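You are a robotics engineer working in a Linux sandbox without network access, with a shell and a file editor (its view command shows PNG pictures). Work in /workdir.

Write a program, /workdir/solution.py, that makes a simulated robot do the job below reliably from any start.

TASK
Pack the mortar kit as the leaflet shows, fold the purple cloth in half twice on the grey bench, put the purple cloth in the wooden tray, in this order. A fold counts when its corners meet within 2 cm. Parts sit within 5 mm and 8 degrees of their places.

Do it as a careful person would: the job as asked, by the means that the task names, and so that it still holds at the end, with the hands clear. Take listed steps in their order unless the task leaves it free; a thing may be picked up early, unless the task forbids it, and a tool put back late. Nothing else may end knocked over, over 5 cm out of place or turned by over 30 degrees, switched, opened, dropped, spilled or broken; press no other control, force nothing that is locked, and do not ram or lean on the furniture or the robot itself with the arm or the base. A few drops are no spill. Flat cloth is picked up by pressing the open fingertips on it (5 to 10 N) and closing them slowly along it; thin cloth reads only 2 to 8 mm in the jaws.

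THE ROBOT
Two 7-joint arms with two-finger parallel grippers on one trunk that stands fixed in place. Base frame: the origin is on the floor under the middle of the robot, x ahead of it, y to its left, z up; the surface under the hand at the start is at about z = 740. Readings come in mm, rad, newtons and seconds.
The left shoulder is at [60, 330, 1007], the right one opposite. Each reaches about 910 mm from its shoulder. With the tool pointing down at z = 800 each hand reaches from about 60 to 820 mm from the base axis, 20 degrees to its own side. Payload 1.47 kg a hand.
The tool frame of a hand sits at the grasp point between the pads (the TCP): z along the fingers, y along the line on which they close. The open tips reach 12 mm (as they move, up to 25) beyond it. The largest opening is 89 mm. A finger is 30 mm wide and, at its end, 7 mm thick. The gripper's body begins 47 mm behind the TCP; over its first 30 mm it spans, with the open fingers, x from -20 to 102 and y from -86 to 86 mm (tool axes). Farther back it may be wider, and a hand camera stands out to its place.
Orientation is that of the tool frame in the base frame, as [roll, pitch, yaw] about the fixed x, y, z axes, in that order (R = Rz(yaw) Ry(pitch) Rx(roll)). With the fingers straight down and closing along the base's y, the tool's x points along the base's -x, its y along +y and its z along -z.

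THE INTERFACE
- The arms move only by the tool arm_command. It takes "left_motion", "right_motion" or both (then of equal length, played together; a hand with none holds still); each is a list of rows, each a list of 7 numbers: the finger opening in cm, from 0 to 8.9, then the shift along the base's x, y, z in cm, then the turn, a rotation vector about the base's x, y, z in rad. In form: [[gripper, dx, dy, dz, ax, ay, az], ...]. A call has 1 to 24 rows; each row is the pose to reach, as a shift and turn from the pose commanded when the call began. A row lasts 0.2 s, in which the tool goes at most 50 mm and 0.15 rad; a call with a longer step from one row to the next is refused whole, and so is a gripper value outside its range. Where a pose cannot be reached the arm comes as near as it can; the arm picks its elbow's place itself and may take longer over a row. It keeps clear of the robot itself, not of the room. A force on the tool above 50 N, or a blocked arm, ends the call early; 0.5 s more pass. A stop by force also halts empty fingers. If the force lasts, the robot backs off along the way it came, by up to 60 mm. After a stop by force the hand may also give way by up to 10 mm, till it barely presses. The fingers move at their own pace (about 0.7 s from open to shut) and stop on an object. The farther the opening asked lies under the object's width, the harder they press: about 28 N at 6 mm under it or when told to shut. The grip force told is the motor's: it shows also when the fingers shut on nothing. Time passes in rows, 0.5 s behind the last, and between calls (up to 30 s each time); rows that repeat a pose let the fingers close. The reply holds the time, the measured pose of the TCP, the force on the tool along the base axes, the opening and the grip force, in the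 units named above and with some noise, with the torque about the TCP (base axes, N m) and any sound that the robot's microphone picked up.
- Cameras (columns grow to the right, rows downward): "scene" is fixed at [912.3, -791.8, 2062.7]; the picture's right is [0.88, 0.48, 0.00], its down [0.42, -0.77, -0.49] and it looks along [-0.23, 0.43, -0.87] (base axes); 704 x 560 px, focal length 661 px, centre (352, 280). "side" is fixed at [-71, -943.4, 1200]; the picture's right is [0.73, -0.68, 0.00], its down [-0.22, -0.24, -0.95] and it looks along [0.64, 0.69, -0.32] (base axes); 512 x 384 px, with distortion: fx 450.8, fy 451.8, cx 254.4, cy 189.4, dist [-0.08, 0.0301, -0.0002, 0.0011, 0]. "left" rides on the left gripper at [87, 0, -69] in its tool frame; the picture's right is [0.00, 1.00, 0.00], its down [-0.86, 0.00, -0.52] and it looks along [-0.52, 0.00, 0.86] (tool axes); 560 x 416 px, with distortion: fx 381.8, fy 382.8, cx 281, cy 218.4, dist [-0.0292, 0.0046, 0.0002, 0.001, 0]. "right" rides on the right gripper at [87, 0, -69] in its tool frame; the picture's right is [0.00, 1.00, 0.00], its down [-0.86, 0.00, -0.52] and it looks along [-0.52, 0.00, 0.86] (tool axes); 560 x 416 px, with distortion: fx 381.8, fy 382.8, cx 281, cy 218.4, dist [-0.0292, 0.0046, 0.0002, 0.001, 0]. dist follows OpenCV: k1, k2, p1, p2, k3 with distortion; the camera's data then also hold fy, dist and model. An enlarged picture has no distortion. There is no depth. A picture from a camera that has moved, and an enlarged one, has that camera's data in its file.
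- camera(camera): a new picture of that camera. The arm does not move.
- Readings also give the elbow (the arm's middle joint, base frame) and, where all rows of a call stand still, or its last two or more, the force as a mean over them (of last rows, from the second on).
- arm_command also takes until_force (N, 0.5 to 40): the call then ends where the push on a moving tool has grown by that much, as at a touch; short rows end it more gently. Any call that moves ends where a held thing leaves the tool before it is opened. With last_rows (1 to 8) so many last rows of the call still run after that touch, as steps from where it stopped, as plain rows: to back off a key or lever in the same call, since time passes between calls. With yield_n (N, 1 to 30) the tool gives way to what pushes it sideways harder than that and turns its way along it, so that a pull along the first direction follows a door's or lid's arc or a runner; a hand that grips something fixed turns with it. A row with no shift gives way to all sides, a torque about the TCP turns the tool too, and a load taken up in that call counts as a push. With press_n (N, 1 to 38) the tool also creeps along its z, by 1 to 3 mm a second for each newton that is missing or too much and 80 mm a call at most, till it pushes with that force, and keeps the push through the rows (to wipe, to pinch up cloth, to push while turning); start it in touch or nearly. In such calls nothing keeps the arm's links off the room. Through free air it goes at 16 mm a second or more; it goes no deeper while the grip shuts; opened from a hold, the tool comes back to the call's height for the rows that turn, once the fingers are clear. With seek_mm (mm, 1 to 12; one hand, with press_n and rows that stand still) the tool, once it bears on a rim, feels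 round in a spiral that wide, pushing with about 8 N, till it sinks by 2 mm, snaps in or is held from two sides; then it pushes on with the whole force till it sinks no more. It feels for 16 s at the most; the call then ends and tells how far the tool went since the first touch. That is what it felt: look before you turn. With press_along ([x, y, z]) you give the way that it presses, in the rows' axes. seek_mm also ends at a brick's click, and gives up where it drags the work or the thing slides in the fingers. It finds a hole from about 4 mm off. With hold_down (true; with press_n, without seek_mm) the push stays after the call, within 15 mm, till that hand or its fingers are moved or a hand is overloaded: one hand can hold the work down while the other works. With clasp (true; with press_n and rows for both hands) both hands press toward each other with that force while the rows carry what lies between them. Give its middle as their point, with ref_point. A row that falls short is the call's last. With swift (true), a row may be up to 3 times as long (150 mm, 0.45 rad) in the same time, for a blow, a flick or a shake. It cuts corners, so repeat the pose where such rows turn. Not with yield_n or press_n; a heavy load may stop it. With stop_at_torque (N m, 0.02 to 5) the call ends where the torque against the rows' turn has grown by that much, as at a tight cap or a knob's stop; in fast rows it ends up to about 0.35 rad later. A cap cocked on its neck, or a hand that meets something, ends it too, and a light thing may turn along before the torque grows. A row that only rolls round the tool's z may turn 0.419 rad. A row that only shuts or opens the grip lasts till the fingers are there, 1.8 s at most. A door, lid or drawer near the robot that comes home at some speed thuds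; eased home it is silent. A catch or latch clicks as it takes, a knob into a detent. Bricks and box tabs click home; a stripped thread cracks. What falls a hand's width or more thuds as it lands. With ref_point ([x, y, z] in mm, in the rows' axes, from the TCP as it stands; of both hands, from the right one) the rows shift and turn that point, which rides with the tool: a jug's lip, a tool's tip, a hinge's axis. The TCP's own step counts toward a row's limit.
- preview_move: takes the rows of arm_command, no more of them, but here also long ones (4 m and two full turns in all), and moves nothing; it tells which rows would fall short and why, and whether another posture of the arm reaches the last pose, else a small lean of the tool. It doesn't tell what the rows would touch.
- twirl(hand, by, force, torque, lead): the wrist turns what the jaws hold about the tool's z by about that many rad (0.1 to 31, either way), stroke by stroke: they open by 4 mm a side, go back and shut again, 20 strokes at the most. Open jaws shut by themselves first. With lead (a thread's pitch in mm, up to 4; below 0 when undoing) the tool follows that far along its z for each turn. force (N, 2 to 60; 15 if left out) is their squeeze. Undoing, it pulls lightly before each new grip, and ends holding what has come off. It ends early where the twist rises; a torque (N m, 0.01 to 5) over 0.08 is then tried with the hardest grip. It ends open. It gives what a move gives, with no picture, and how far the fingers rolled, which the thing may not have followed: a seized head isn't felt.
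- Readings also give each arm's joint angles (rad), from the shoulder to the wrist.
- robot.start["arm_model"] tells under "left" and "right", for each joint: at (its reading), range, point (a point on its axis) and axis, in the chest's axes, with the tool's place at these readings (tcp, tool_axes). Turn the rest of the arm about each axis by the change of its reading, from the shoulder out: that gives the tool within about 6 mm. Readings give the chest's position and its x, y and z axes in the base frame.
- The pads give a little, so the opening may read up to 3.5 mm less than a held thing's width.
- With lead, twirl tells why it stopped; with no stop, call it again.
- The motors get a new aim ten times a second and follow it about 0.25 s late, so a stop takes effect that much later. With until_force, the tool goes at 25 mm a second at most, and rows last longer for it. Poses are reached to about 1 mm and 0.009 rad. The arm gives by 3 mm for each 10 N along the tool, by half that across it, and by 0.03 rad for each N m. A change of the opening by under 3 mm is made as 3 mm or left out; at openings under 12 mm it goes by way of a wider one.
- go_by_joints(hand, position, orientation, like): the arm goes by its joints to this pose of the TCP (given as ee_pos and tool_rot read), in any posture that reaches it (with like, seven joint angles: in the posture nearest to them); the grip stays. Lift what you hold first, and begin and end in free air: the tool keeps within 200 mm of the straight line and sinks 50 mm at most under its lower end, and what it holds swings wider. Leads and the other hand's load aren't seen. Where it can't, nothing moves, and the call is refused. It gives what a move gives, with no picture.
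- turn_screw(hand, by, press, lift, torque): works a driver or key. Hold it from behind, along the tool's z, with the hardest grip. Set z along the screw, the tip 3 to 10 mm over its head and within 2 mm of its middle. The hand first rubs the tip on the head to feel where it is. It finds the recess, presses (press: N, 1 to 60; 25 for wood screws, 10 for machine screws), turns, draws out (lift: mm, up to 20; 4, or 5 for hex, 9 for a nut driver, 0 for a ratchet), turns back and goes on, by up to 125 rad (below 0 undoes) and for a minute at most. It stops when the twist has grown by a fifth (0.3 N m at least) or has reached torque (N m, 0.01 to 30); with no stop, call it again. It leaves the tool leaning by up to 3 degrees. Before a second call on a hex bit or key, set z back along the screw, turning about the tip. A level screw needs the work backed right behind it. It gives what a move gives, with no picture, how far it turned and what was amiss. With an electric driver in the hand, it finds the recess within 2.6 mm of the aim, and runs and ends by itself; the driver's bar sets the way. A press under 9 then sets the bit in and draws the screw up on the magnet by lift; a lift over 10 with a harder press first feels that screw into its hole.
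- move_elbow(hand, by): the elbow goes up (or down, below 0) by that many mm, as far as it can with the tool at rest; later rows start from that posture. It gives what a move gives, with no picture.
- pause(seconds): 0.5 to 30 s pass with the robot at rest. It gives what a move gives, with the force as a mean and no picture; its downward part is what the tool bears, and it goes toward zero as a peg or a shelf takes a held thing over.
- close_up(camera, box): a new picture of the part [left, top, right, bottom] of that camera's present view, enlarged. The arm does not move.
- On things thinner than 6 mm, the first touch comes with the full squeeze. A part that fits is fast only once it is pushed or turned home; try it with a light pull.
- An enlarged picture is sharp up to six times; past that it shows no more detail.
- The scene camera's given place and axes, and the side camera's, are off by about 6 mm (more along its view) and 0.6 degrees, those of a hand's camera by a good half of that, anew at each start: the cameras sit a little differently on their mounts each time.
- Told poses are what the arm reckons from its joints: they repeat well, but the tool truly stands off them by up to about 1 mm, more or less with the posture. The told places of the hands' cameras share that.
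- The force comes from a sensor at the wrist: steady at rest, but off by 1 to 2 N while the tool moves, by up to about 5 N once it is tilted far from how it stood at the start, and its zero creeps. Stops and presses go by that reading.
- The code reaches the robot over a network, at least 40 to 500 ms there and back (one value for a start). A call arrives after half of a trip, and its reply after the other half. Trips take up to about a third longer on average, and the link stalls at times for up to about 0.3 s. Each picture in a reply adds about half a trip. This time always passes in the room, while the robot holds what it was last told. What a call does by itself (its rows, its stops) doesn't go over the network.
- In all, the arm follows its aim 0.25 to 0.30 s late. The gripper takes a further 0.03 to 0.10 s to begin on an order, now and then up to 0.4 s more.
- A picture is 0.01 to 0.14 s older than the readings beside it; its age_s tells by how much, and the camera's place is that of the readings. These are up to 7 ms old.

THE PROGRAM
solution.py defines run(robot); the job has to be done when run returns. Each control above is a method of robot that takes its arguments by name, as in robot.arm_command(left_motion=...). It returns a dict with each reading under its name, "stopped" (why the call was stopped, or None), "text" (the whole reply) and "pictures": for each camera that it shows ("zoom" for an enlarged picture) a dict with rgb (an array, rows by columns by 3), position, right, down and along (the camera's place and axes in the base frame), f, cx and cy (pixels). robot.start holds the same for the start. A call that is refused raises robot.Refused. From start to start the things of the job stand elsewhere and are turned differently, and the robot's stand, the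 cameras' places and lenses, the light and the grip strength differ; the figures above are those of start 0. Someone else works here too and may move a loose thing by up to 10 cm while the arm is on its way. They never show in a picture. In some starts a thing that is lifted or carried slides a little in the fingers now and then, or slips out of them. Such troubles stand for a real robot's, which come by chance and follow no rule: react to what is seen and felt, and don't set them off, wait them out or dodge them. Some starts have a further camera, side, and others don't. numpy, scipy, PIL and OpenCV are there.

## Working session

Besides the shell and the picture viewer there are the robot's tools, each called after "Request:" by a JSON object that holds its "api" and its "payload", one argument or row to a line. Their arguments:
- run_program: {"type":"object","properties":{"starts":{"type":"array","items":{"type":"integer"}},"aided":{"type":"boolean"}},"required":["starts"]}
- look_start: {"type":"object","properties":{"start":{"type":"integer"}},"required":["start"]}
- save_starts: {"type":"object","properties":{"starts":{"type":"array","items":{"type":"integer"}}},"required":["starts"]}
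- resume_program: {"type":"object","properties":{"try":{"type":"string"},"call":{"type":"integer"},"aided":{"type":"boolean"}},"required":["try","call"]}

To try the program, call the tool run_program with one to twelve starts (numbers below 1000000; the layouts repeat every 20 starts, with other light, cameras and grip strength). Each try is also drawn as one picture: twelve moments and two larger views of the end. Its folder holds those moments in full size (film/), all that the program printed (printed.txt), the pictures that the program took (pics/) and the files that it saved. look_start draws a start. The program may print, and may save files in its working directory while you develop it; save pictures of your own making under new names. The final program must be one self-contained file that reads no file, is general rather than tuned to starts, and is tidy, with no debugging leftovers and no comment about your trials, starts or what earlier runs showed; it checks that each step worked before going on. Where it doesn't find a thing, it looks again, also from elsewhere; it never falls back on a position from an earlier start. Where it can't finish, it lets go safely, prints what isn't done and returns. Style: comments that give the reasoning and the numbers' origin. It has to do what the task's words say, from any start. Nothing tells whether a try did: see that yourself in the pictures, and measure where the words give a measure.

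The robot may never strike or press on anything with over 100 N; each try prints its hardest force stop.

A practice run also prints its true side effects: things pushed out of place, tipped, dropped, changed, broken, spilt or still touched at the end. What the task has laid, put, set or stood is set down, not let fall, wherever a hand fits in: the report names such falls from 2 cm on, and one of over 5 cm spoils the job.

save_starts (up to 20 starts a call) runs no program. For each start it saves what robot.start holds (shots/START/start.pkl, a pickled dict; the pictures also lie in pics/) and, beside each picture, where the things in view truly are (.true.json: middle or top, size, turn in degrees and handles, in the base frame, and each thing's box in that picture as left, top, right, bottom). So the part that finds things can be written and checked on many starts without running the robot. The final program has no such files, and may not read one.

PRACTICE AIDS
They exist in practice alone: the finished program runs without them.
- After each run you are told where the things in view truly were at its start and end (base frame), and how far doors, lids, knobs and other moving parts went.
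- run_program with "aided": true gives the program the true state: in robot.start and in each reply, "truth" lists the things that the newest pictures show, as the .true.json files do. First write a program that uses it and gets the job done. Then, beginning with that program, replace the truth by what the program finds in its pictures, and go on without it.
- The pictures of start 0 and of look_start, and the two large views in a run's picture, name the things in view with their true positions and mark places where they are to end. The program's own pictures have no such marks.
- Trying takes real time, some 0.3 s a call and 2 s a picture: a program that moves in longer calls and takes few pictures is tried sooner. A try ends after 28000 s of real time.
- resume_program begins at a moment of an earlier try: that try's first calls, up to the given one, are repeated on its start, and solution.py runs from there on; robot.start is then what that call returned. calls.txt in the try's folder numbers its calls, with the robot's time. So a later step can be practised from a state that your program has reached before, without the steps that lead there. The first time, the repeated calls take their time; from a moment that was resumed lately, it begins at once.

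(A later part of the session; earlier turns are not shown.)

Request:
{"api": "run_program", "payload": {
  "starts": [152,153,154,155,156,157,158,159,160,161,162,163]
}}

```text
start 152: the program ran to its end; ended at 463 s after 224 calls; force stops 0; side effects: none; picture: runs/082_start152/film.png
truly, at the start (base frame, mm): brass mortar middle [585.0, 513.0, 762.0], turned 56.0 degrees; cup sieve middle [554.0, 341.0, 754.0], turned 91.0 degrees; knobbed cover middle [540.0, 223.0, 754.0], turned 62.0 degrees; brass pestle middle [431.0, 375.0, 751.0], turned -65.0 degrees; small brush middle [423.0, 216.0, 747.0], turned 9.0 degrees; powder scoop middle [458.0, 86.0, 748.0], turned -91.0 degrees; purple cloth middle [676.0, -19.0, 741.0], its own corners [[524.0, -201.0, 741.0], [807.0, -208.0, 741.0], [822.0, 155.0, 741.0], [539.0, 162.0, 741.0]], 100% lying open; grey bench top [720.0, 0.0, 740.0], turned -90.0 degrees; wipe tray top [681.0, -400.0, 745.0], turned -93.0 degrees; kit board middle [687.0, 328.0, 754.0], turned -90.0 degrees
truly, at the end (base frame, mm): brass mortar middle [737.0, 395.0, 774.0], turned 56.0 degrees; cup sieve middle [737.0, 394.0, 797.0], turned 16.0 degrees; knobbed cover middle [737.0, 394.0, 818.0], turned 62.0 degrees; brass pestle middle [740.0, 290.0, 770.0], turned -90.0 degrees; small brush middle [679.0, 319.0, 770.0], turned -90.0 degrees; powder scoop middle [626.0, 310.0, 771.0], turned -90.0 degrees; purple cloth middle [682.0, -399.0, 750.0], its own corners [[754.0, -318.0, 758.0], [748.0, -312.0, 752.0], [751.0, -312.0, 748.0], [750.0, -318.0, 746.0]], 27% lying open; grey bench top [720.0, 0.0, 740.0], turned -90.0 degrees; wipe tray top [681.0, -400.0, 745.0], turned -93.0 degrees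; wooden tray middle [681.0, -400.0, 755.0], turned -93.0 degrees; kit board middle [687.0, 327.0, 754.0], turned -90.0 degrees
The job is done.

start 153: the program ran to its end; ended at 518 s after 227 calls; force stops 0; side effects: none; picture: runs/082_start153/film.png
truly, at the start (base frame, mm): brass mortar middle [377.0, 415.0, 762.0], turned 178.0 degrees; cup sieve middle [390.0, 298.0, 754.0], turned 89.0 degrees; knobbed cover middle [388.0, 495.0, 754.0], turned 169.0 degrees; brass pestle middle [250.0, 411.0, 751.0], turned 95.0 degrees; small brush middle [314.0, 242.0, 747.0], turned -103.0 degrees; powder scoop middle [241.0, 251.0, 748.0], turned -79.0 degrees; purple cloth middle [517.0, 7.0, 741.0], its own corners [[343.0, -155.0, 741.0], [623.0, -197.0, 741.0], [682.0, 162.0, 741.0], [402.0, 203.0, 741.0]], 100% lying open; grey bench top [570.0, 0.0, 740.0], turned -90.0 degrees; wipe tray top [551.0, -394.0, 745.0], turned -105.0 degrees; kit board middle [537.0, 328.0, 754.0], turned -90.0 degrees; kit leaflet middle [800.0, 321.0, 873.0], turned -88.0 degrees
truly, at the end (base frame, mm): brass mortar middle [587.0, 393.0, 774.0], turned 178.0 degrees; cup sieve middle [587.0, 394.0, 797.0], turned 30.0 degrees; knobbed cover middle [587.0, 395.0, 818.0], turned 169.0 degrees; brass pestle middle [589.0, 292.0, 770.0], turned -90.0 degrees; small brush middle [528.0, 319.0, 770.0], turned -90.0 degrees; powder scoop middle [476.0, 310.0, 771.0], turned -90.0 degrees; purple cloth middle [547.0, -391.0, 750.0], its own corners [[636.0, -331.0, 759.0], [632.0, -322.0, 752.0], [633.0, -321.0, 748.0], [629.0, -327.0, 746.0]], 27% lying open; grey bench top [570.0, 0.0, 740.0], turned -90.0 degrees; wipe tray top [551.0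, -394.0, 745.0], turned -105.0 degrees; wooden tray middle [551.0, -394.0, 755.0], turned -105.0 degrees; kit board middle [537.0, 328.0, 754.0], turned -90.0 degrees
The job is done.

start 154: the program ran to its end; ended at 509 s after 228 calls; force stops 0; side effects: none; picture: runs/082_start154/film.png
truly, at the start (base frame, mm): brass mortar middle [638.0, 470.0, 762.0], turned 99.0 degrees; cup sieve middle [415.0, 199.0, 754.0], turned -25.0 degrees; knobbed cover middle [399.0, 486.0, 754.0], turned -56.0 degrees; brass pestle middle [493.0, 373.0, 751.0], turned 80.0 degrees; small brush middle [528.0, 205.0, 747.0], turned 165.0 degrees; powder scoop middle [429.0, -18.0, 748.0], turned 137.0 degrees; purple cloth middle [665.0, -69.0, 741.0], its own corners [[506.0, -246.0, 741.0], [789.0, -263.0, 741.0], [817.0, 99.0, 741.0], [534.0, 117.0, 741.0]], 100% lying open; grey bench top [720.0, -50.0, 740.0], turned -90.0 degrees; wipe tray top [718.0, -461.0, 745.0], turned -103.0 degrees; kit board middle [687.0, 278.0, 754.0], turned -90.0 degrees
truly, at the end (base frame, mm): brass mortar middle [737.0, 345.0, 774.0], turned 99.0 degrees; cup sieve middle [736.0, 345.0, 797.0], turned -25.0 degrees; knobbed cover middle [736.0, 344.0, 818.0], turned -56.0 degrees; brass pestle middle [740.0, 239.0, 770.0], turned -91.0 degrees; small brush middle [678.0, 270.0, 770.0], turned -90.0 degrees; powder scoop middle [624.0, 261.0, 771.0], turned -90.0 degrees; purple cloth middle [715.0, -462.0, 750.0], its own corners [[793.0, -386.0, 757.0], [791.0, -386.0, 750.0], [793.0, -383.0, 748.0], [792.0, -392.0, 746.0]], 26% lying open; grey bench top [720.0, -50.0, 740.0], turned -90.0 degrees; wipe tray top [718.0, -461.0, 745.0], turned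 -103.0 degrees; wooden tray middle [718.0, -461.0, 755.0], turned -103.0 degrees; kit board middle [687.0, 277.0, 754.0], turned -90.0 degrees
The job is done.

start 155: the program ran to its end; ended at 474 s after 226 calls; force stops 0; side effects: none; picture: runs/082_start155/film.png
truly, at the start (base frame, mm): brass mortar middle [337.0, 468.0, 762.0], turned -6.0 degrees; cup sieve middle [515.0, 455.0, 754.0], turned 116.0 degrees; knobbed cover middle [415.0, 151.0, 754.0], turned 178.0 degrees; brass pestle middle [416.0, 332.0, 751.0], turned 128.0 degrees; small brush middle [305.0, 149.0, 747.0], turned 94.0 degrees; powder scoop middle [379.0, 33.0, 748.0], turned 115.0 degrees; purple cloth middle [564.0, -79.0, 741.0], its own corners [[403.0, -253.0, 741.0], [685.0, -274.0, 741.0], [718.0, 87.0, 741.0], [436.0, 108.0, 741.0]], 100% lying open; grey bench top [620.0, -50.0, 740.0], turned -90.0 degrees; wipe tray top [545.0, -454.0, 745.0], turned -119.0 degrees; kit board middle [587.0, 278.0, 754.0], turned -90.0 degrees
truly, at the end (base frame, mm): brass mortar middle [637.0, 344.0, 774.0], turned -6.0 degrees; cup sieve middle [637.0, 345.0, 797.0], turned 117.0 degrees; knobbed cover middle [637.0, 344.0, 818.0], turned 178.0 degrees; brass pestle middle [639.0, 239.0, 770.0], turned 90.0 degrees; small brush middle [579.0, 268.0, 770.0], turned -90.0 degrees; powder scoop middle [526.0, 259.0, 771.0], turned -90.0 degrees; purple cloth middle [548.0, -454.0, 750.0], its own corners [[650.0, -415.0, 759.0], [647.0, -412.0, 753.0], [650.0, -410.0, 748.0], [646.0, -416.0, 746.0]], 27% lying open; grey bench top [620.0, -50.0, 740.0], turned -90.0 degrees; wipe tray top [545.0, -454.0, 745.0], turned -119.0 degrees; wooden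 tray middle [545.0, -454.0, 755.0], turned -119.0 degrees; kit board middle [587.0, 277.0, 754.0], turned -90.0 degrees
The job is done.

start 156: the program ran to its end; ended at 545 s after 229 calls; force stops 0; side effects: none; picture: runs/082_start156/film.png
truly, at the start (base frame, mm): brass mortar middle [457.0, 472.0, 762.0], turned -68.0 degrees; cup sieve middle [437.0, 280.0, 754.0], turned 90.0 degrees; knobbed cover middle [346.0, 174.0, 754.0], turned 167.0 degrees; brass pestle middle [378.0, 336.0, 751.0], turned 83.0 degrees; small brush middle [292.0, 335.0, 747.0], turned 119.0 degrees; powder scoop middle [369.0, 0.0, 748.0], turned -2.0 degrees; purple cloth middle [579.0, -48.0, 741.0], its own corners [[411.0, -216.0, 741.0], [692.0, -247.0, 741.0], [738.0, 113.0, 741.0], [456.0, 144.0, 741.0]], 100% lying open; grey bench top [620.0, -50.0, 740.0], turned -90.0 degrees; wipe tray top [618.0, -420.0, 745.0], turned -104.0 degrees; kit board middle [587.0, 278.0, 754.0], turned -90.0 degrees; wooden tray middle [618.0, -420.0, 755.0], turned -104.0 degrees
truly, at the end (base frame, mm): brass mortar middle [637.0, 344.0, 774.0], turned -68.0 degrees; cup sieve middle [637.0, 345.0, 797.0], turned 30.0 degrees; knobbed cover middle [637.0, 345.0, 818.0], turned 167.0 degrees; brass pestle middle [640.0, 238.0, 770.0], turned -90.0 degrees; small brush middle [578.0, 268.0, 770.0], turned -90.0 degrees; powder scoop middle [525.0, 260.0, 771.0], turned -90.0 degrees; purple cloth middle [611.0, -423.0, 750.0], its own corners [[694.0, -346.0, 757.0], [690.0, -348.0, 750.0], [691.0, -346.0, 748.0], [690.0, -356.0, 746.0]], 27% lying open; grey bench top [620.0, -50.0, 740.0], turned -90.0 degrees; wipe tray top [618.0, -420.0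, 745.0], turned -104.0 degrees; wooden tray middle [618.0, -420.0, 755.0], turned -104.0 degrees; kit board middle [587.0, 278.0, 754.0], turned -90.0 degrees
The job is done.

start 157: the program ran to its end; ended at 529 s after 227 calls; force stops 0; side effects: none; picture: runs/082_start157/film.png
truly, at the start (base frame, mm): brass mortar middle [390.0, 412.0, 762.0], turned 37.0 degrees; cup sieve middle [493.0, 412.0, 754.0], turned 82.0 degrees; knobbed cover middle [485.0, 306.0, 754.0], turned 95.0 degrees; brass pestle middle [371.0, 556.0, 751.0], turned -144.0 degrees; small brush middle [385.0, 299.0, 747.0], turned -51.0 degrees; powder scoop middle [411.0, 108.0, 748.0], turned 49.0 degrees; purple cloth middle [636.0, 29.0, 741.0], its own corners [[483.0, -152.0, 741.0], [766.0, -161.0, 741.0], [783.0, 202.0, 741.0], [499.0, 210.0, 741.0]], 100% lying open; grey bench top [670.0, 50.0, 740.0], turned -90.0 degrees; wipe tray top [673.0, -351.0, 745.0], turned -74.0 degrees; kit board middle [637.0, 378.0, 754.0], turned -90.0 degrees
truly, at the end (base frame, mm): brass mortar middle [686.0, 444.0, 774.0], turned 37.0 degrees; cup sieve middle [687.0, 445.0, 797.0], turned 22.0 degrees; knobbed cover middle [688.0, 445.0, 818.0], turned 95.0 degrees; brass pestle middle [690.0, 341.0, 770.0], turned -90.0 degrees; small brush middle [628.0, 370.0, 770.0], turned -90.0 degrees; powder scoop middle [575.0, 360.0, 771.0], turned -90.0 degrees; purple cloth middle [682.0, -345.0, 750.0], its own corners [[723.0, -246.0, 756.0], [723.0, -245.0, 751.0], [724.0, -243.0, 748.0], [725.0, -250.0, 746.0]], 27% lying open; grey bench top [670.0, 50.0, 740.0], turned -90.0 degrees; wipe tray top [673.0, -351.0, 745.0], turned -74.0 degrees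; wooden tray middle [673.0, -351.0, 755.0], turned -74.0 degrees; kit board middle [637.0, 378.0, 754.0], turned -90.0 degrees
The job is done.

start 158: the program ran to its end; ended at 501 s after 266 calls; force stops 0; side effects: none; picture: runs/082_start158/film.png
truly, at the start (base frame, mm): brass mortar middle [508.0, 440.0, 762.0], turned -49.0 degrees; cup sieve middle [313.0, 455.0, 754.0], turned 15.0 degrees; knobbed cover middle [275.0, 67.0, 754.0], turned 180.0 degrees; brass pestle middle [352.0, 337.0, 751.0], turned 118.0 degrees; small brush middle [373.0, 164.0, 747.0], turned -122.0 degrees; powder scoop middle [304.0, -77.0, 748.0], turned -157.0 degrees; purple cloth middle [515.0, -119.0, 741.0], its own corners [[357.0, -295.0, 741.0], [639.0, -313.0, 741.0], [667.0, 50.0, 741.0], [384.0, 67.0, 741.0]], 100% lying open; grey bench top [570.0, -100.0, 740.0], turned -90.0 degrees; wipe tray top [411.0, -502.0, 745.0], turned -66.0 degrees; kit leaflet middle [753.0, 283.0, 873.0], turned -94.0 degrees; kit board middle [537.0, 228.0, 754.0], turned -90.0 degrees; wooden tray middle [411.0, -502.0, 755.0], turned -66.0 degrees
truly, at the end (base frame, mm): brass mortar middle [587.0, 294.0, 774.0], turned -29.0 degrees; cup sieve middle [586.0, 293.0, 797.0], turned 15.0 degrees; knobbed cover middle [587.0, 294.0, 818.0], turned 180.0 degrees; brass pestle middle [592.0, 192.0, 770.0], turned 90.0 degrees; small brush middle [529.0, 219.0, 770.0], turned -90.0 degrees; powder scoop middle [476.0, 209.0, 771.0], turned -90.0 degrees; purple cloth middle [417.0, -498.0, 750.0], its own corners [[448.0, -394.0, 757.0], [446.0, -395.0, 750.0], [451.0, -393.0, 748.0], [452.0, -398.0, 746.0]], 27% lying open; grey bench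 top [570.0, -100.0, 740.0], turned -90.0 degrees; wipe tray top [411.0, -502.0, 745.0], turned -66.0 degrees; wooden tray middle [411.0, -502.0, 755.0], turned -66.0 degrees; kit board middle [537.0, 228.0, 754.0], turned -90.0 degrees; kit leaflet middle [753.0, 283.0, 873.0], turned -94.0 degrees
The job is done.

start 159: the program ran to its end; ended at 564 s after 226 calls; force stops 0; side effects: none; picture: runs/082_start159/film.png
truly, at the start (base frame, mm): brass mortar middle [446.0, 418.0, 762.0], turned 20.0 degrees; cup sieve middle [393.0, 317.0, 754.0], turned 90.0 degrees; knobbed cover middle [434.0, 240.0, 754.0], turned 85.0 degrees; brass pestle middle [363.0, 476.0, 751.0], turned -90.0 degrees; small brush middle [313.0, 196.0, 747.0], turned -64.0 degrees; powder scoop middle [342.0, -1.0, 748.0], turned -173.0 degrees; purple cloth middle [567.0, -1.0, 741.0], its own corners [[399.0, -168.0, 741.0], [680.0, -201.0, 741.0], [728.0, 159.0, 741.0], [446.0, 191.0, 741.0]], 100% lying open; grey bench top [620.0, 0.0, 740.0], turned -90.0 degrees; wipe tray top [531.0, -381.0, 745.0], turned -115.0 degrees; kit board middle [587.0, 328.0, 754.0], turned -90.0 degrees; wooden tray middle [531.0, -381.0, 755.0], turned -115.0 degrees
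truly, at the end (base frame, mm): brass mortar middle [637.0, 395.0, 774.0], turned -29.0 degrees; cup sieve middle [637.0, 394.0, 797.0], turned 90.0 degrees; knobbed cover middle [637.0, 395.0, 818.0], turned 85.0 degrees; brass pestle middle [640.0, 289.0, 770.0], turned 90.0 degrees; small brush middle [578.0, 319.0, 770.0], turned -90.0 degrees; powder scoop middle [525.0, 310.0, 771.0], turned -90.0 degrees; purple cloth middle [523.0, -382.0, 750.0], its own corners [[620.0, -325.0, 758.0], [617.0, -326.0, 750.0], [618.0, -327.0, 748.0], [615.0, -333.0, 746.0]], 27% lying open; grey bench top [620.0, 0.0, 740.0], turned -90.0 degrees; wipe tray top [531.0, -381.0, 745.0], turned -115.0 degrees; wooden tray middle [531.0, -381.0, 755.0], turned -115.0 degrees; kit board middle [587.0, 328.0, 754.0], turned -90.0 degrees
The job is done.

start 160: the program ran to its end; ended at 463 s after 225 calls; force stops 0; side effects: none; picture: runs/082_start160/film.png
truly, at the start (base frame, mm): brass mortar middle [434.0, 241.0, 762.0], turned 142.0 degrees; cup sieve middle [331.0, 285.0, 754.0], turned 136.0 degrees; knobbed cover middle [491.0, 108.0, 754.0], turned -13.0 degrees; brass pestle middle [478.0, 424.0, 751.0], turned -36.0 degrees; small brush middle [374.0, 84.0, 747.0], turned -93.0 degrees; powder scoop middle [374.0, -205.0, 748.0], turned -124.0 degrees; purple cloth middle [616.0, -169.0, 741.0], its own corners [[457.0, -345.0, 741.0], [739.0, -363.0, 741.0], [767.0, 0.0, 741.0], [484.0, 17.0, 741.0]], 100% lying open; grey bench top [670.0, -150.0, 740.0], turned -90.0 degrees; wipe tray top [593.0, -495.0, 745.0], turned -97.0 degrees; kit board middle [637.0, 178.0, 754.0], turned -90.0 degrees
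truly, at the end (base frame, mm): brass mortar middle [687.0, 244.0, 774.0], turned 142.0 degrees; cup sieve middle [687.0, 245.0, 797.0], turned 136.0 degrees; knobbed cover middle [687.0, 245.0, 818.0], turned -13.0 degrees; brass pestle middle [689.0, 140.0, 770.0], turned -90.0 degrees; small brush middle [628.0, 169.0, 770.0], turned -90.0 degrees; powder scoop middle [577.0, 160.0, 771.0], turned -90.0 degrees; purple cloth middle [598.0, -493.0, 750.0], its own corners [[677.0, -418.0, 757.0], [674.0, -416.0, 751.0], [679.0, -415.0, 748.0], [677.0, -422.0, 746.0]], 27% lying open; grey bench top [670.0, -150.0, 740.0], turned -90.0 degrees; wipe tray top [593.0, -495.0, 745.0], turned -97.0 degrees; wooden tray middle [593.0, -495.0, 755.0], turned -97.0 degrees
The job is done.

start 161: the program ran to its end; ended at 531 s after 262 calls; force stops 0; side effects: none; picture: runs/082_start161/film.png
truly, at the start (base frame, mm): brass mortar middle [526.0, 528.0, 762.0], turned -14.0 degrees; cup sieve middle [450.0, 276.0, 754.0], turned 8.0 degrees; knobbed cover middle [378.0, 105.0, 754.0], turned 73.0 degrees; brass pestle middle [371.0, 436.0, 751.0], turned -60.0 degrees; small brush middle [315.0, 214.0, 747.0], turned 116.0 degrees; powder scoop middle [346.0, -62.0, 748.0], turned -166.0 degrees; purple cloth middle [565.0, -69.0, 741.0], its own corners [[407.0, -245.0, 741.0], [689.0, -263.0, 741.0], [717.0, 100.0, 741.0], [434.0, 117.0, 741.0]], 100% lying open; grey bench top [620.0, -50.0, 740.0], turned -90.0 degrees; wipe tray top [612.0, -449.0, 745.0], turned -116.0 degrees; kit board middle [587.0, 278.0, 754.0], turned -90.0 degrees
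truly, at the end (base frame, mm): brass mortar middle [638.0, 344.0, 774.0], turned -11.0 degrees; cup sieve middle [638.0, 344.0, 797.0], turned -68.0 degrees; knobbed cover middle [637.0, 344.0, 818.0], turned 73.0 degrees; brass pestle middle [641.0, 239.0, 770.0], turned -89.0 degrees; small brush middle [578.0, 269.0, 770.0], turned -90.0 degrees; powder scoop middle [525.0, 262.0, 771.0], turned -90.0 degrees; purple cloth middle [606.0, -448.0, 750.0], its own corners [[702.0, -401.0, 760.0], [698.0, -390.0, 751.0], [701.0, -391.0, 748.0], [699.0, -396.0, 746.0]], 28% lying open; grey bench top [620.0, -50.0, 740.0], turned -90.0 degrees; wipe tray top [612.0, -449.0, 745.0], turned -116.0 degrees; wooden tray middle [612.0, -449.0, 755.0], turned -116.0 degrees; kit board middle [587.0, 278.0, 754.0], turned -90.0 degrees
The job is done.

start 162: the program ran to its end; ended at 574 s after 249 calls; force stops 0; side effects: none; picture: runs/082_start162/film.png
truly, at the start (base frame, mm): brass mortar middle [296.0, 172.0, 762.0], turned 19.0 degrees; cup sieve middle [429.0, 230.0, 754.0], turned 85.0 degrees; knobbed cover middle [347.0, -221.0, 754.0], turned 115.0 degrees; brass pestle middle [515.0, 376.0, 751.0], turned -141.0 degrees; small brush middle [414.0, 101.0, 747.0], turned 119.0 degrees; powder scoop middle [347.0, -5.0, 748.0], turned -15.0 degrees; purple cloth middle [588.0, -151.0, 741.0], its own corners [[432.0, -329.0, 741.0], [714.0, -343.0, 741.0], [738.0, 19.0, 741.0], [455.0, 33.0, 741.0]], 100% lying open; grey bench top [620.0, -150.0, 740.0], turned -90.0 degrees; wipe tray top [534.0, -526.0, 745.0], turned -110.0 degrees; kit board middle [587.0, 178.0, 754.0], turned -90.0 degrees; wooden tray middle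 [534.0, -526.0, 755.0], turned -110.0 degrees; kit leaflet middle [827.0, 256.0, 873.0], turned -101.0 degrees
truly, at the end (base frame, mm): brass mortar middle [637.0, 244.0, 774.0], turned 11.0 degrees; cup sieve middle [637.0, 244.0, 797.0], turned 85.0 degrees; knobbed cover middle [637.0, 244.0, 818.0], turned 115.0 degrees; brass pestle middle [640.0, 139.0, 770.0], turned 89.0 degrees; small brush middle [578.0, 170.0, 770.0], turned -91.0 degrees; powder scoop middle [523.0, 161.0, 771.0], turned -90.0 degrees; purple cloth middle [535.0, -525.0, 750.0], its own corners [[626.0, -468.0, 757.0], [625.0, -467.0, 752.0], [631.0, -468.0, 748.0], [628.0, -473.0, 746.0]], 28% lying open; grey bench top [620.0, -150.0, 740.0], turned -90.0 degrees; wipe tray top [534.0, -526.0, 745.0], turned -110.0 degrees; wooden tray middle [534.0, -526.0, 755.0], turned -110.0 degrees; kit board middle [587.0, 177.0, 754.0], turned -90.0 degrees
The job is done.

start 163: the program ran to its end; ended at 501 s after 235 calls; force stops 0; side effects: none; picture: runs/082_start163/film.png
truly, at the start (base frame, mm): brass mortar middle [375.0, 322.0, 762.0], turned 92.0 degrees; cup sieve middle [344.0, 179.0, 754.0], turned 82.0 degrees; knobbed cover middle [440.0, 198.0, 754.0], turned 95.0 degrees; brass pestle middle [414.0, 492.0, 751.0], turned 23.0 degrees; small brush middle [299.0, 288.0, 747.0], turned -96.0 degrees; powder scoop middle [352.0, -54.0, 748.0], turned 166.0 degrees; purple cloth middle [565.0, -69.0, 741.0], its own corners [[407.0, -245.0, 741.0], [689.0, -263.0, 741.0], [717.0, 100.0, 741.0], [434.0, 117.0, 741.0]], 100% lying open; grey bench top [620.0, -50.0, 740.0], turned -90.0 degrees; wipe tray top [592.0, -435.0, 745.0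], turned -105.0 degrees; kit board middle [587.0, 278.0, 754.0], turned -90.0 degrees; kit leaflet middle [813.0, 339.0, 873.0], turned -90.0 degrees
truly, at the end (base frame, mm): brass mortar middle [636.0, 344.0, 774.0], turned 31.0 degrees; cup sieve middle [636.0, 344.0, 797.0], turned 82.0 degrees; knobbed cover middle [636.0, 344.0, 818.0], turned 95.0 degrees; brass pestle middle [639.0, 240.0, 770.0], turned -90.0 degrees; small brush middle [579.0, 270.0, 770.0], turned -90.0 degrees; powder scoop middle [525.0, 260.0, 771.0], turned -90.0 degrees; purple cloth middle [594.0, -435.0, 750.0], its own corners [[681.0, -367.0, 754.0], [679.0, -368.0, 750.0], [682.0, -368.0, 748.0], [679.0, -375.0, 746.0]], 27% lying open; grey bench top [620.0, -50.0, 740.0], turned -90.0 degrees; wipe tray top [592.0, -435.0, 745.0], turned -105.0 degrees; wooden tray middle [592.0, -435.0, 755.0], turned -105.0 degrees; kit board middle [587.0, 278.0, 754.0], turned -90.0 degrees
The job is done.
```

```bash
cd /workdir && cat my/judge.py; cat > my/j2.py <<'E'
import sys,numpy as np,itertools
# line: start | bx by | mortar xy sieve xy cover xy pestle xy brush xy scoop xy | tray x y yaw | 4 corners
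OFF=np.array([(49.6,66.6)]*3+[(52.6,-37.5),(-9.3,-8.3),(-62.3,-17.7)])
for l in sys.stdin:
    v=np.array(l.replace('|',' ').split(),float)
    if not len(v): continue
    b=v[1:3]; p=v[3:15].reshape(6,2); t=v[15:18]; c=v[18:].reshape(4,3)
    e=np.linalg.norm(p-b-OFF,axis=1)
    s=max(np.linalg.norm(a-d) for a,d in itertools.combinations(c,2))
    a=np.radians(t[2]); R=np.array([[np.cos(a),np.sin(a)],[-np.sin(a),np.cos(a)]]); o=np.abs((c[:,:2]-t[:2])@R.T).max(0)
    print(int(v[0]),'part err max %.1f'%e.max(),'corner spread %.1f'%s,'corner in tray axes',o.round())
E
python3 my/j2.py <<'E'
152 687 327|737 395 737 394 737 394 740 290 679 319 626 310|681 -400 -93|754 -318 758 748 -312 752 751 -312 748 750 -318 746
153 537 328|587 393 587 394 587 395 589 292 528 319 476 310|551 -394 -105|636 -331 759 632 -322 752 633 -321 748 629 -327 746
154 687 277|737 345 736 345 736 344 740 239 678 270 624 261|718 -461 -103|793 -386 757 791 -386 750 793 -383 748 792 -392 746
155 587 277|637 344 637 345 637 344 639 239 579 268 526 259|545 -454 -119|650 -415 759 647 -412 753 650 -410 748 646 -416 746
156 587 278|637 344 637 345 637 345 640 238 578 268 525 260|618 -420 -104|694 -346 757 690 -348 750 691 -346 748 690 -356 746
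157 637 378|686 444 687 445 688 445 690 341 628 370 575 360|673 -351 -74|723 -246 756 723 -245 751 724 -243 748 725 -250 746
158 537 228|587 294 586 293 587 294 592 192 529 219 476 209|411 -502 -66|448 -394 757 446 -395 750 451 -393 748 452 -398 746
159 587 328|637 395 637 394 637 395 640 289 578 319 525 310|531 -381 -115|620 -325 758 617 -326 750 618 -327 748 615 -333 746
160 637 178|687 244 687 245 687 245 689 140 628 169 577 160|593 -495 -97|677 -418 757 674 -416 751 679 -415 748 677 -422 746
161 587 278|638 344 638 344 637 344 641 239 578 269 525 262|612 -449 -116|702 -401 760 698 -390 751 701 -391 748 699 -396 746
162 587 177|637 244 637 244 637 244 640 139 578 170 523 161|534 -526 -110|626 -468 757 625 -467 752 631 -468 748 628 -473 746
163 587 278|636 344 636 344 636 344 639 240 579 270 525 260|592 -435 -105|681 -367 754 679 -368 750 682 -368 748 679 -375 746
E
```

```text
"""usage: judge.py < lines 'start bx by  tx ty tyaw  c0x c0y c0z ... c3z'  (cloth end state)"""
import sys, numpy as np
for line in sys.stdin:
    v=[float(x) for x in line.replace(',',' ').replace('[',' ').replace(']',' ').split()]
    if not v: continue
    s,tx,ty,yaw=v[:4]; C=np.array(v[4:]).reshape(4,3)
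    a=np.radians(yaw); R=np.array([[np.cos(a),np.sin(a)],[-np.sin(a),np.cos(a)]])
    own=(C[:,:2]-[tx,ty])@R.T
    print(int(s),'spread %.1f'%max(np.linalg.norm(p-q) for p in C for q in C),'own max',np.abs(own).max(0).round())
152 part err max 1.5 corner spread 12.6 corner in tray axes [92. 69.]
153 part err max 1.6 corner spread 15.3 corner in tray axes [92. 66.]
154 part err max 1.8 corner spread 12.6 corner in tray axes [93. 57.]
155 part err max 1.5 corner spread 13.6 corner in tray axes [89. 73.]
156 part err max 2.5 corner spread 15.4 corner in tray axes [90. 56.]
157 part err max 1.5 corner spread 11.0 corner in tray axes [90. 79.]
158 part err max 2.8 corner spread 12.4 corner in tray axes [84. 81.]
159 part err max 1.6 corner spread 15.3 corner in tray axes [88. 57.]
160 part err max 2.3 corner spread 11.7 corner in tray axes [90. 76.]
161 part err max 2.1 corner spread 15.7 corner in tray axes [91. 60.]
162 part err max 2.4 corner spread 12.2 corner in tray axes [88. 71.]
163 part err max 1.3 corner spread 11.5 corner in tray axes [89. 70.]
```

View /workdir/runs/082_start161/film.png

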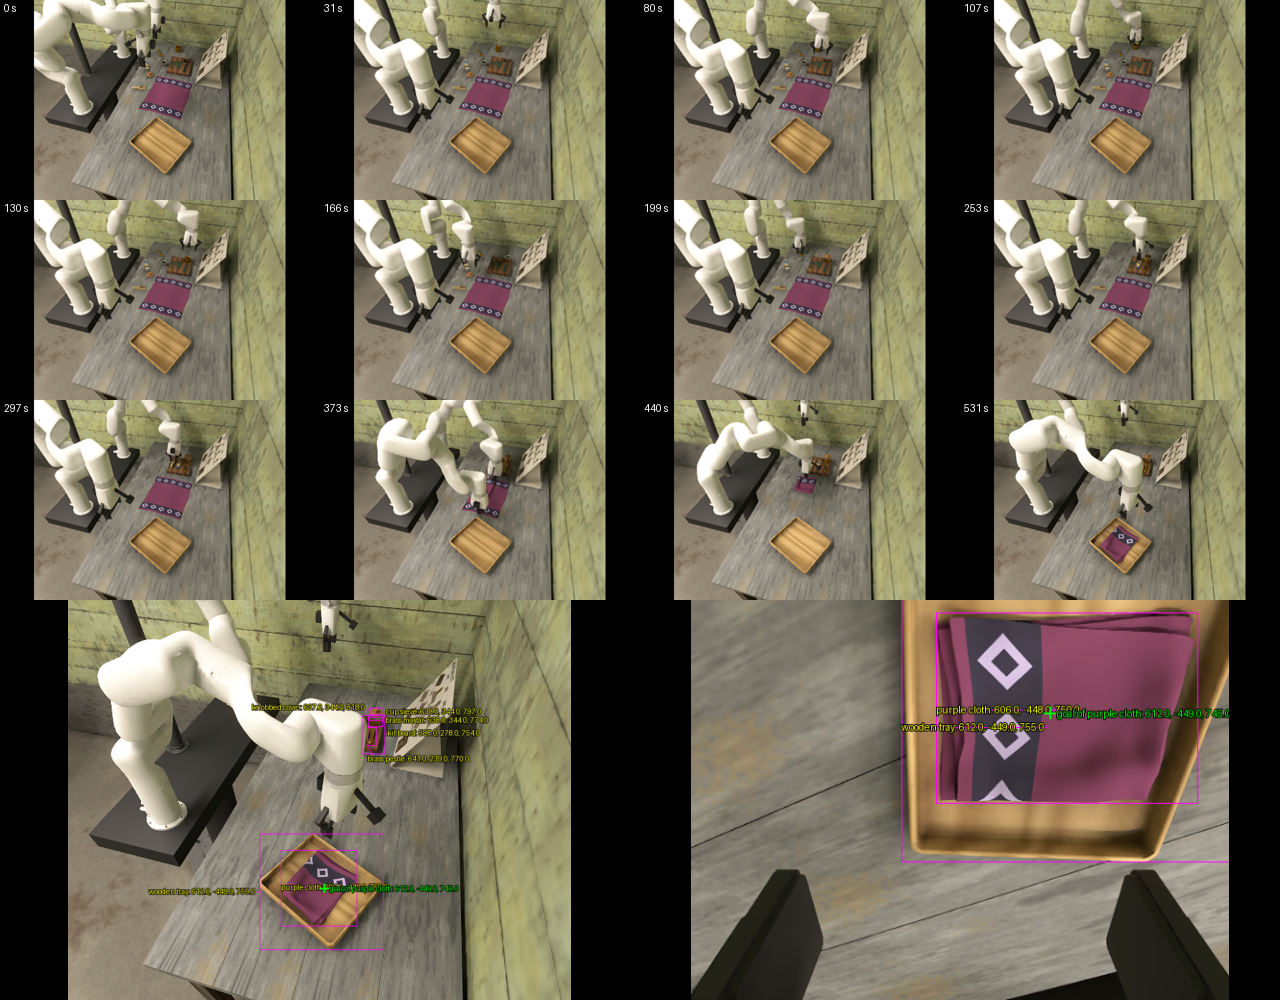

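```bash
cd /workdir && cp -r src dev/src_v4 && cp solution.py dev/solution_v4.py; ls runs/082_start161 runs/082_start161/pics | head -30; cat runs/082_start161/pics/$(ls runs/082_start161/pics | grep json | sed -n 20p)
```

```text
runs/082_start161:
calls.txt
film
film.png
pics
printed.txt
solution.py

runs/082_start161/pics:
000_left.json
000_left.png
000_right.json
000_right.png
000_scene.json
000_scene.png
000_side.json
000_side.png
005_right.json
005_right.png
007_right.json
007_right.png
010_right.json
010_right.png
012_right.json
012_right.png
015_right.json
015_right.png
019_left.json
019_left.png
021_left.json
{"position": [637.4, 255.9, 906.7], "right": [-1.0, 0.0031, 0.005], "down": [0.0053, 0.8545, 0.5194], "along": [-0.0027, 0.5194, -0.8545], "f": 381.8, "cx": 281.0, "cy": 218.4, "fy": 382.8, "dist": [-0.0292, 0.0046, 0.0002, 0.001, 0], "model": "radial", "age_s": 0.029}
```

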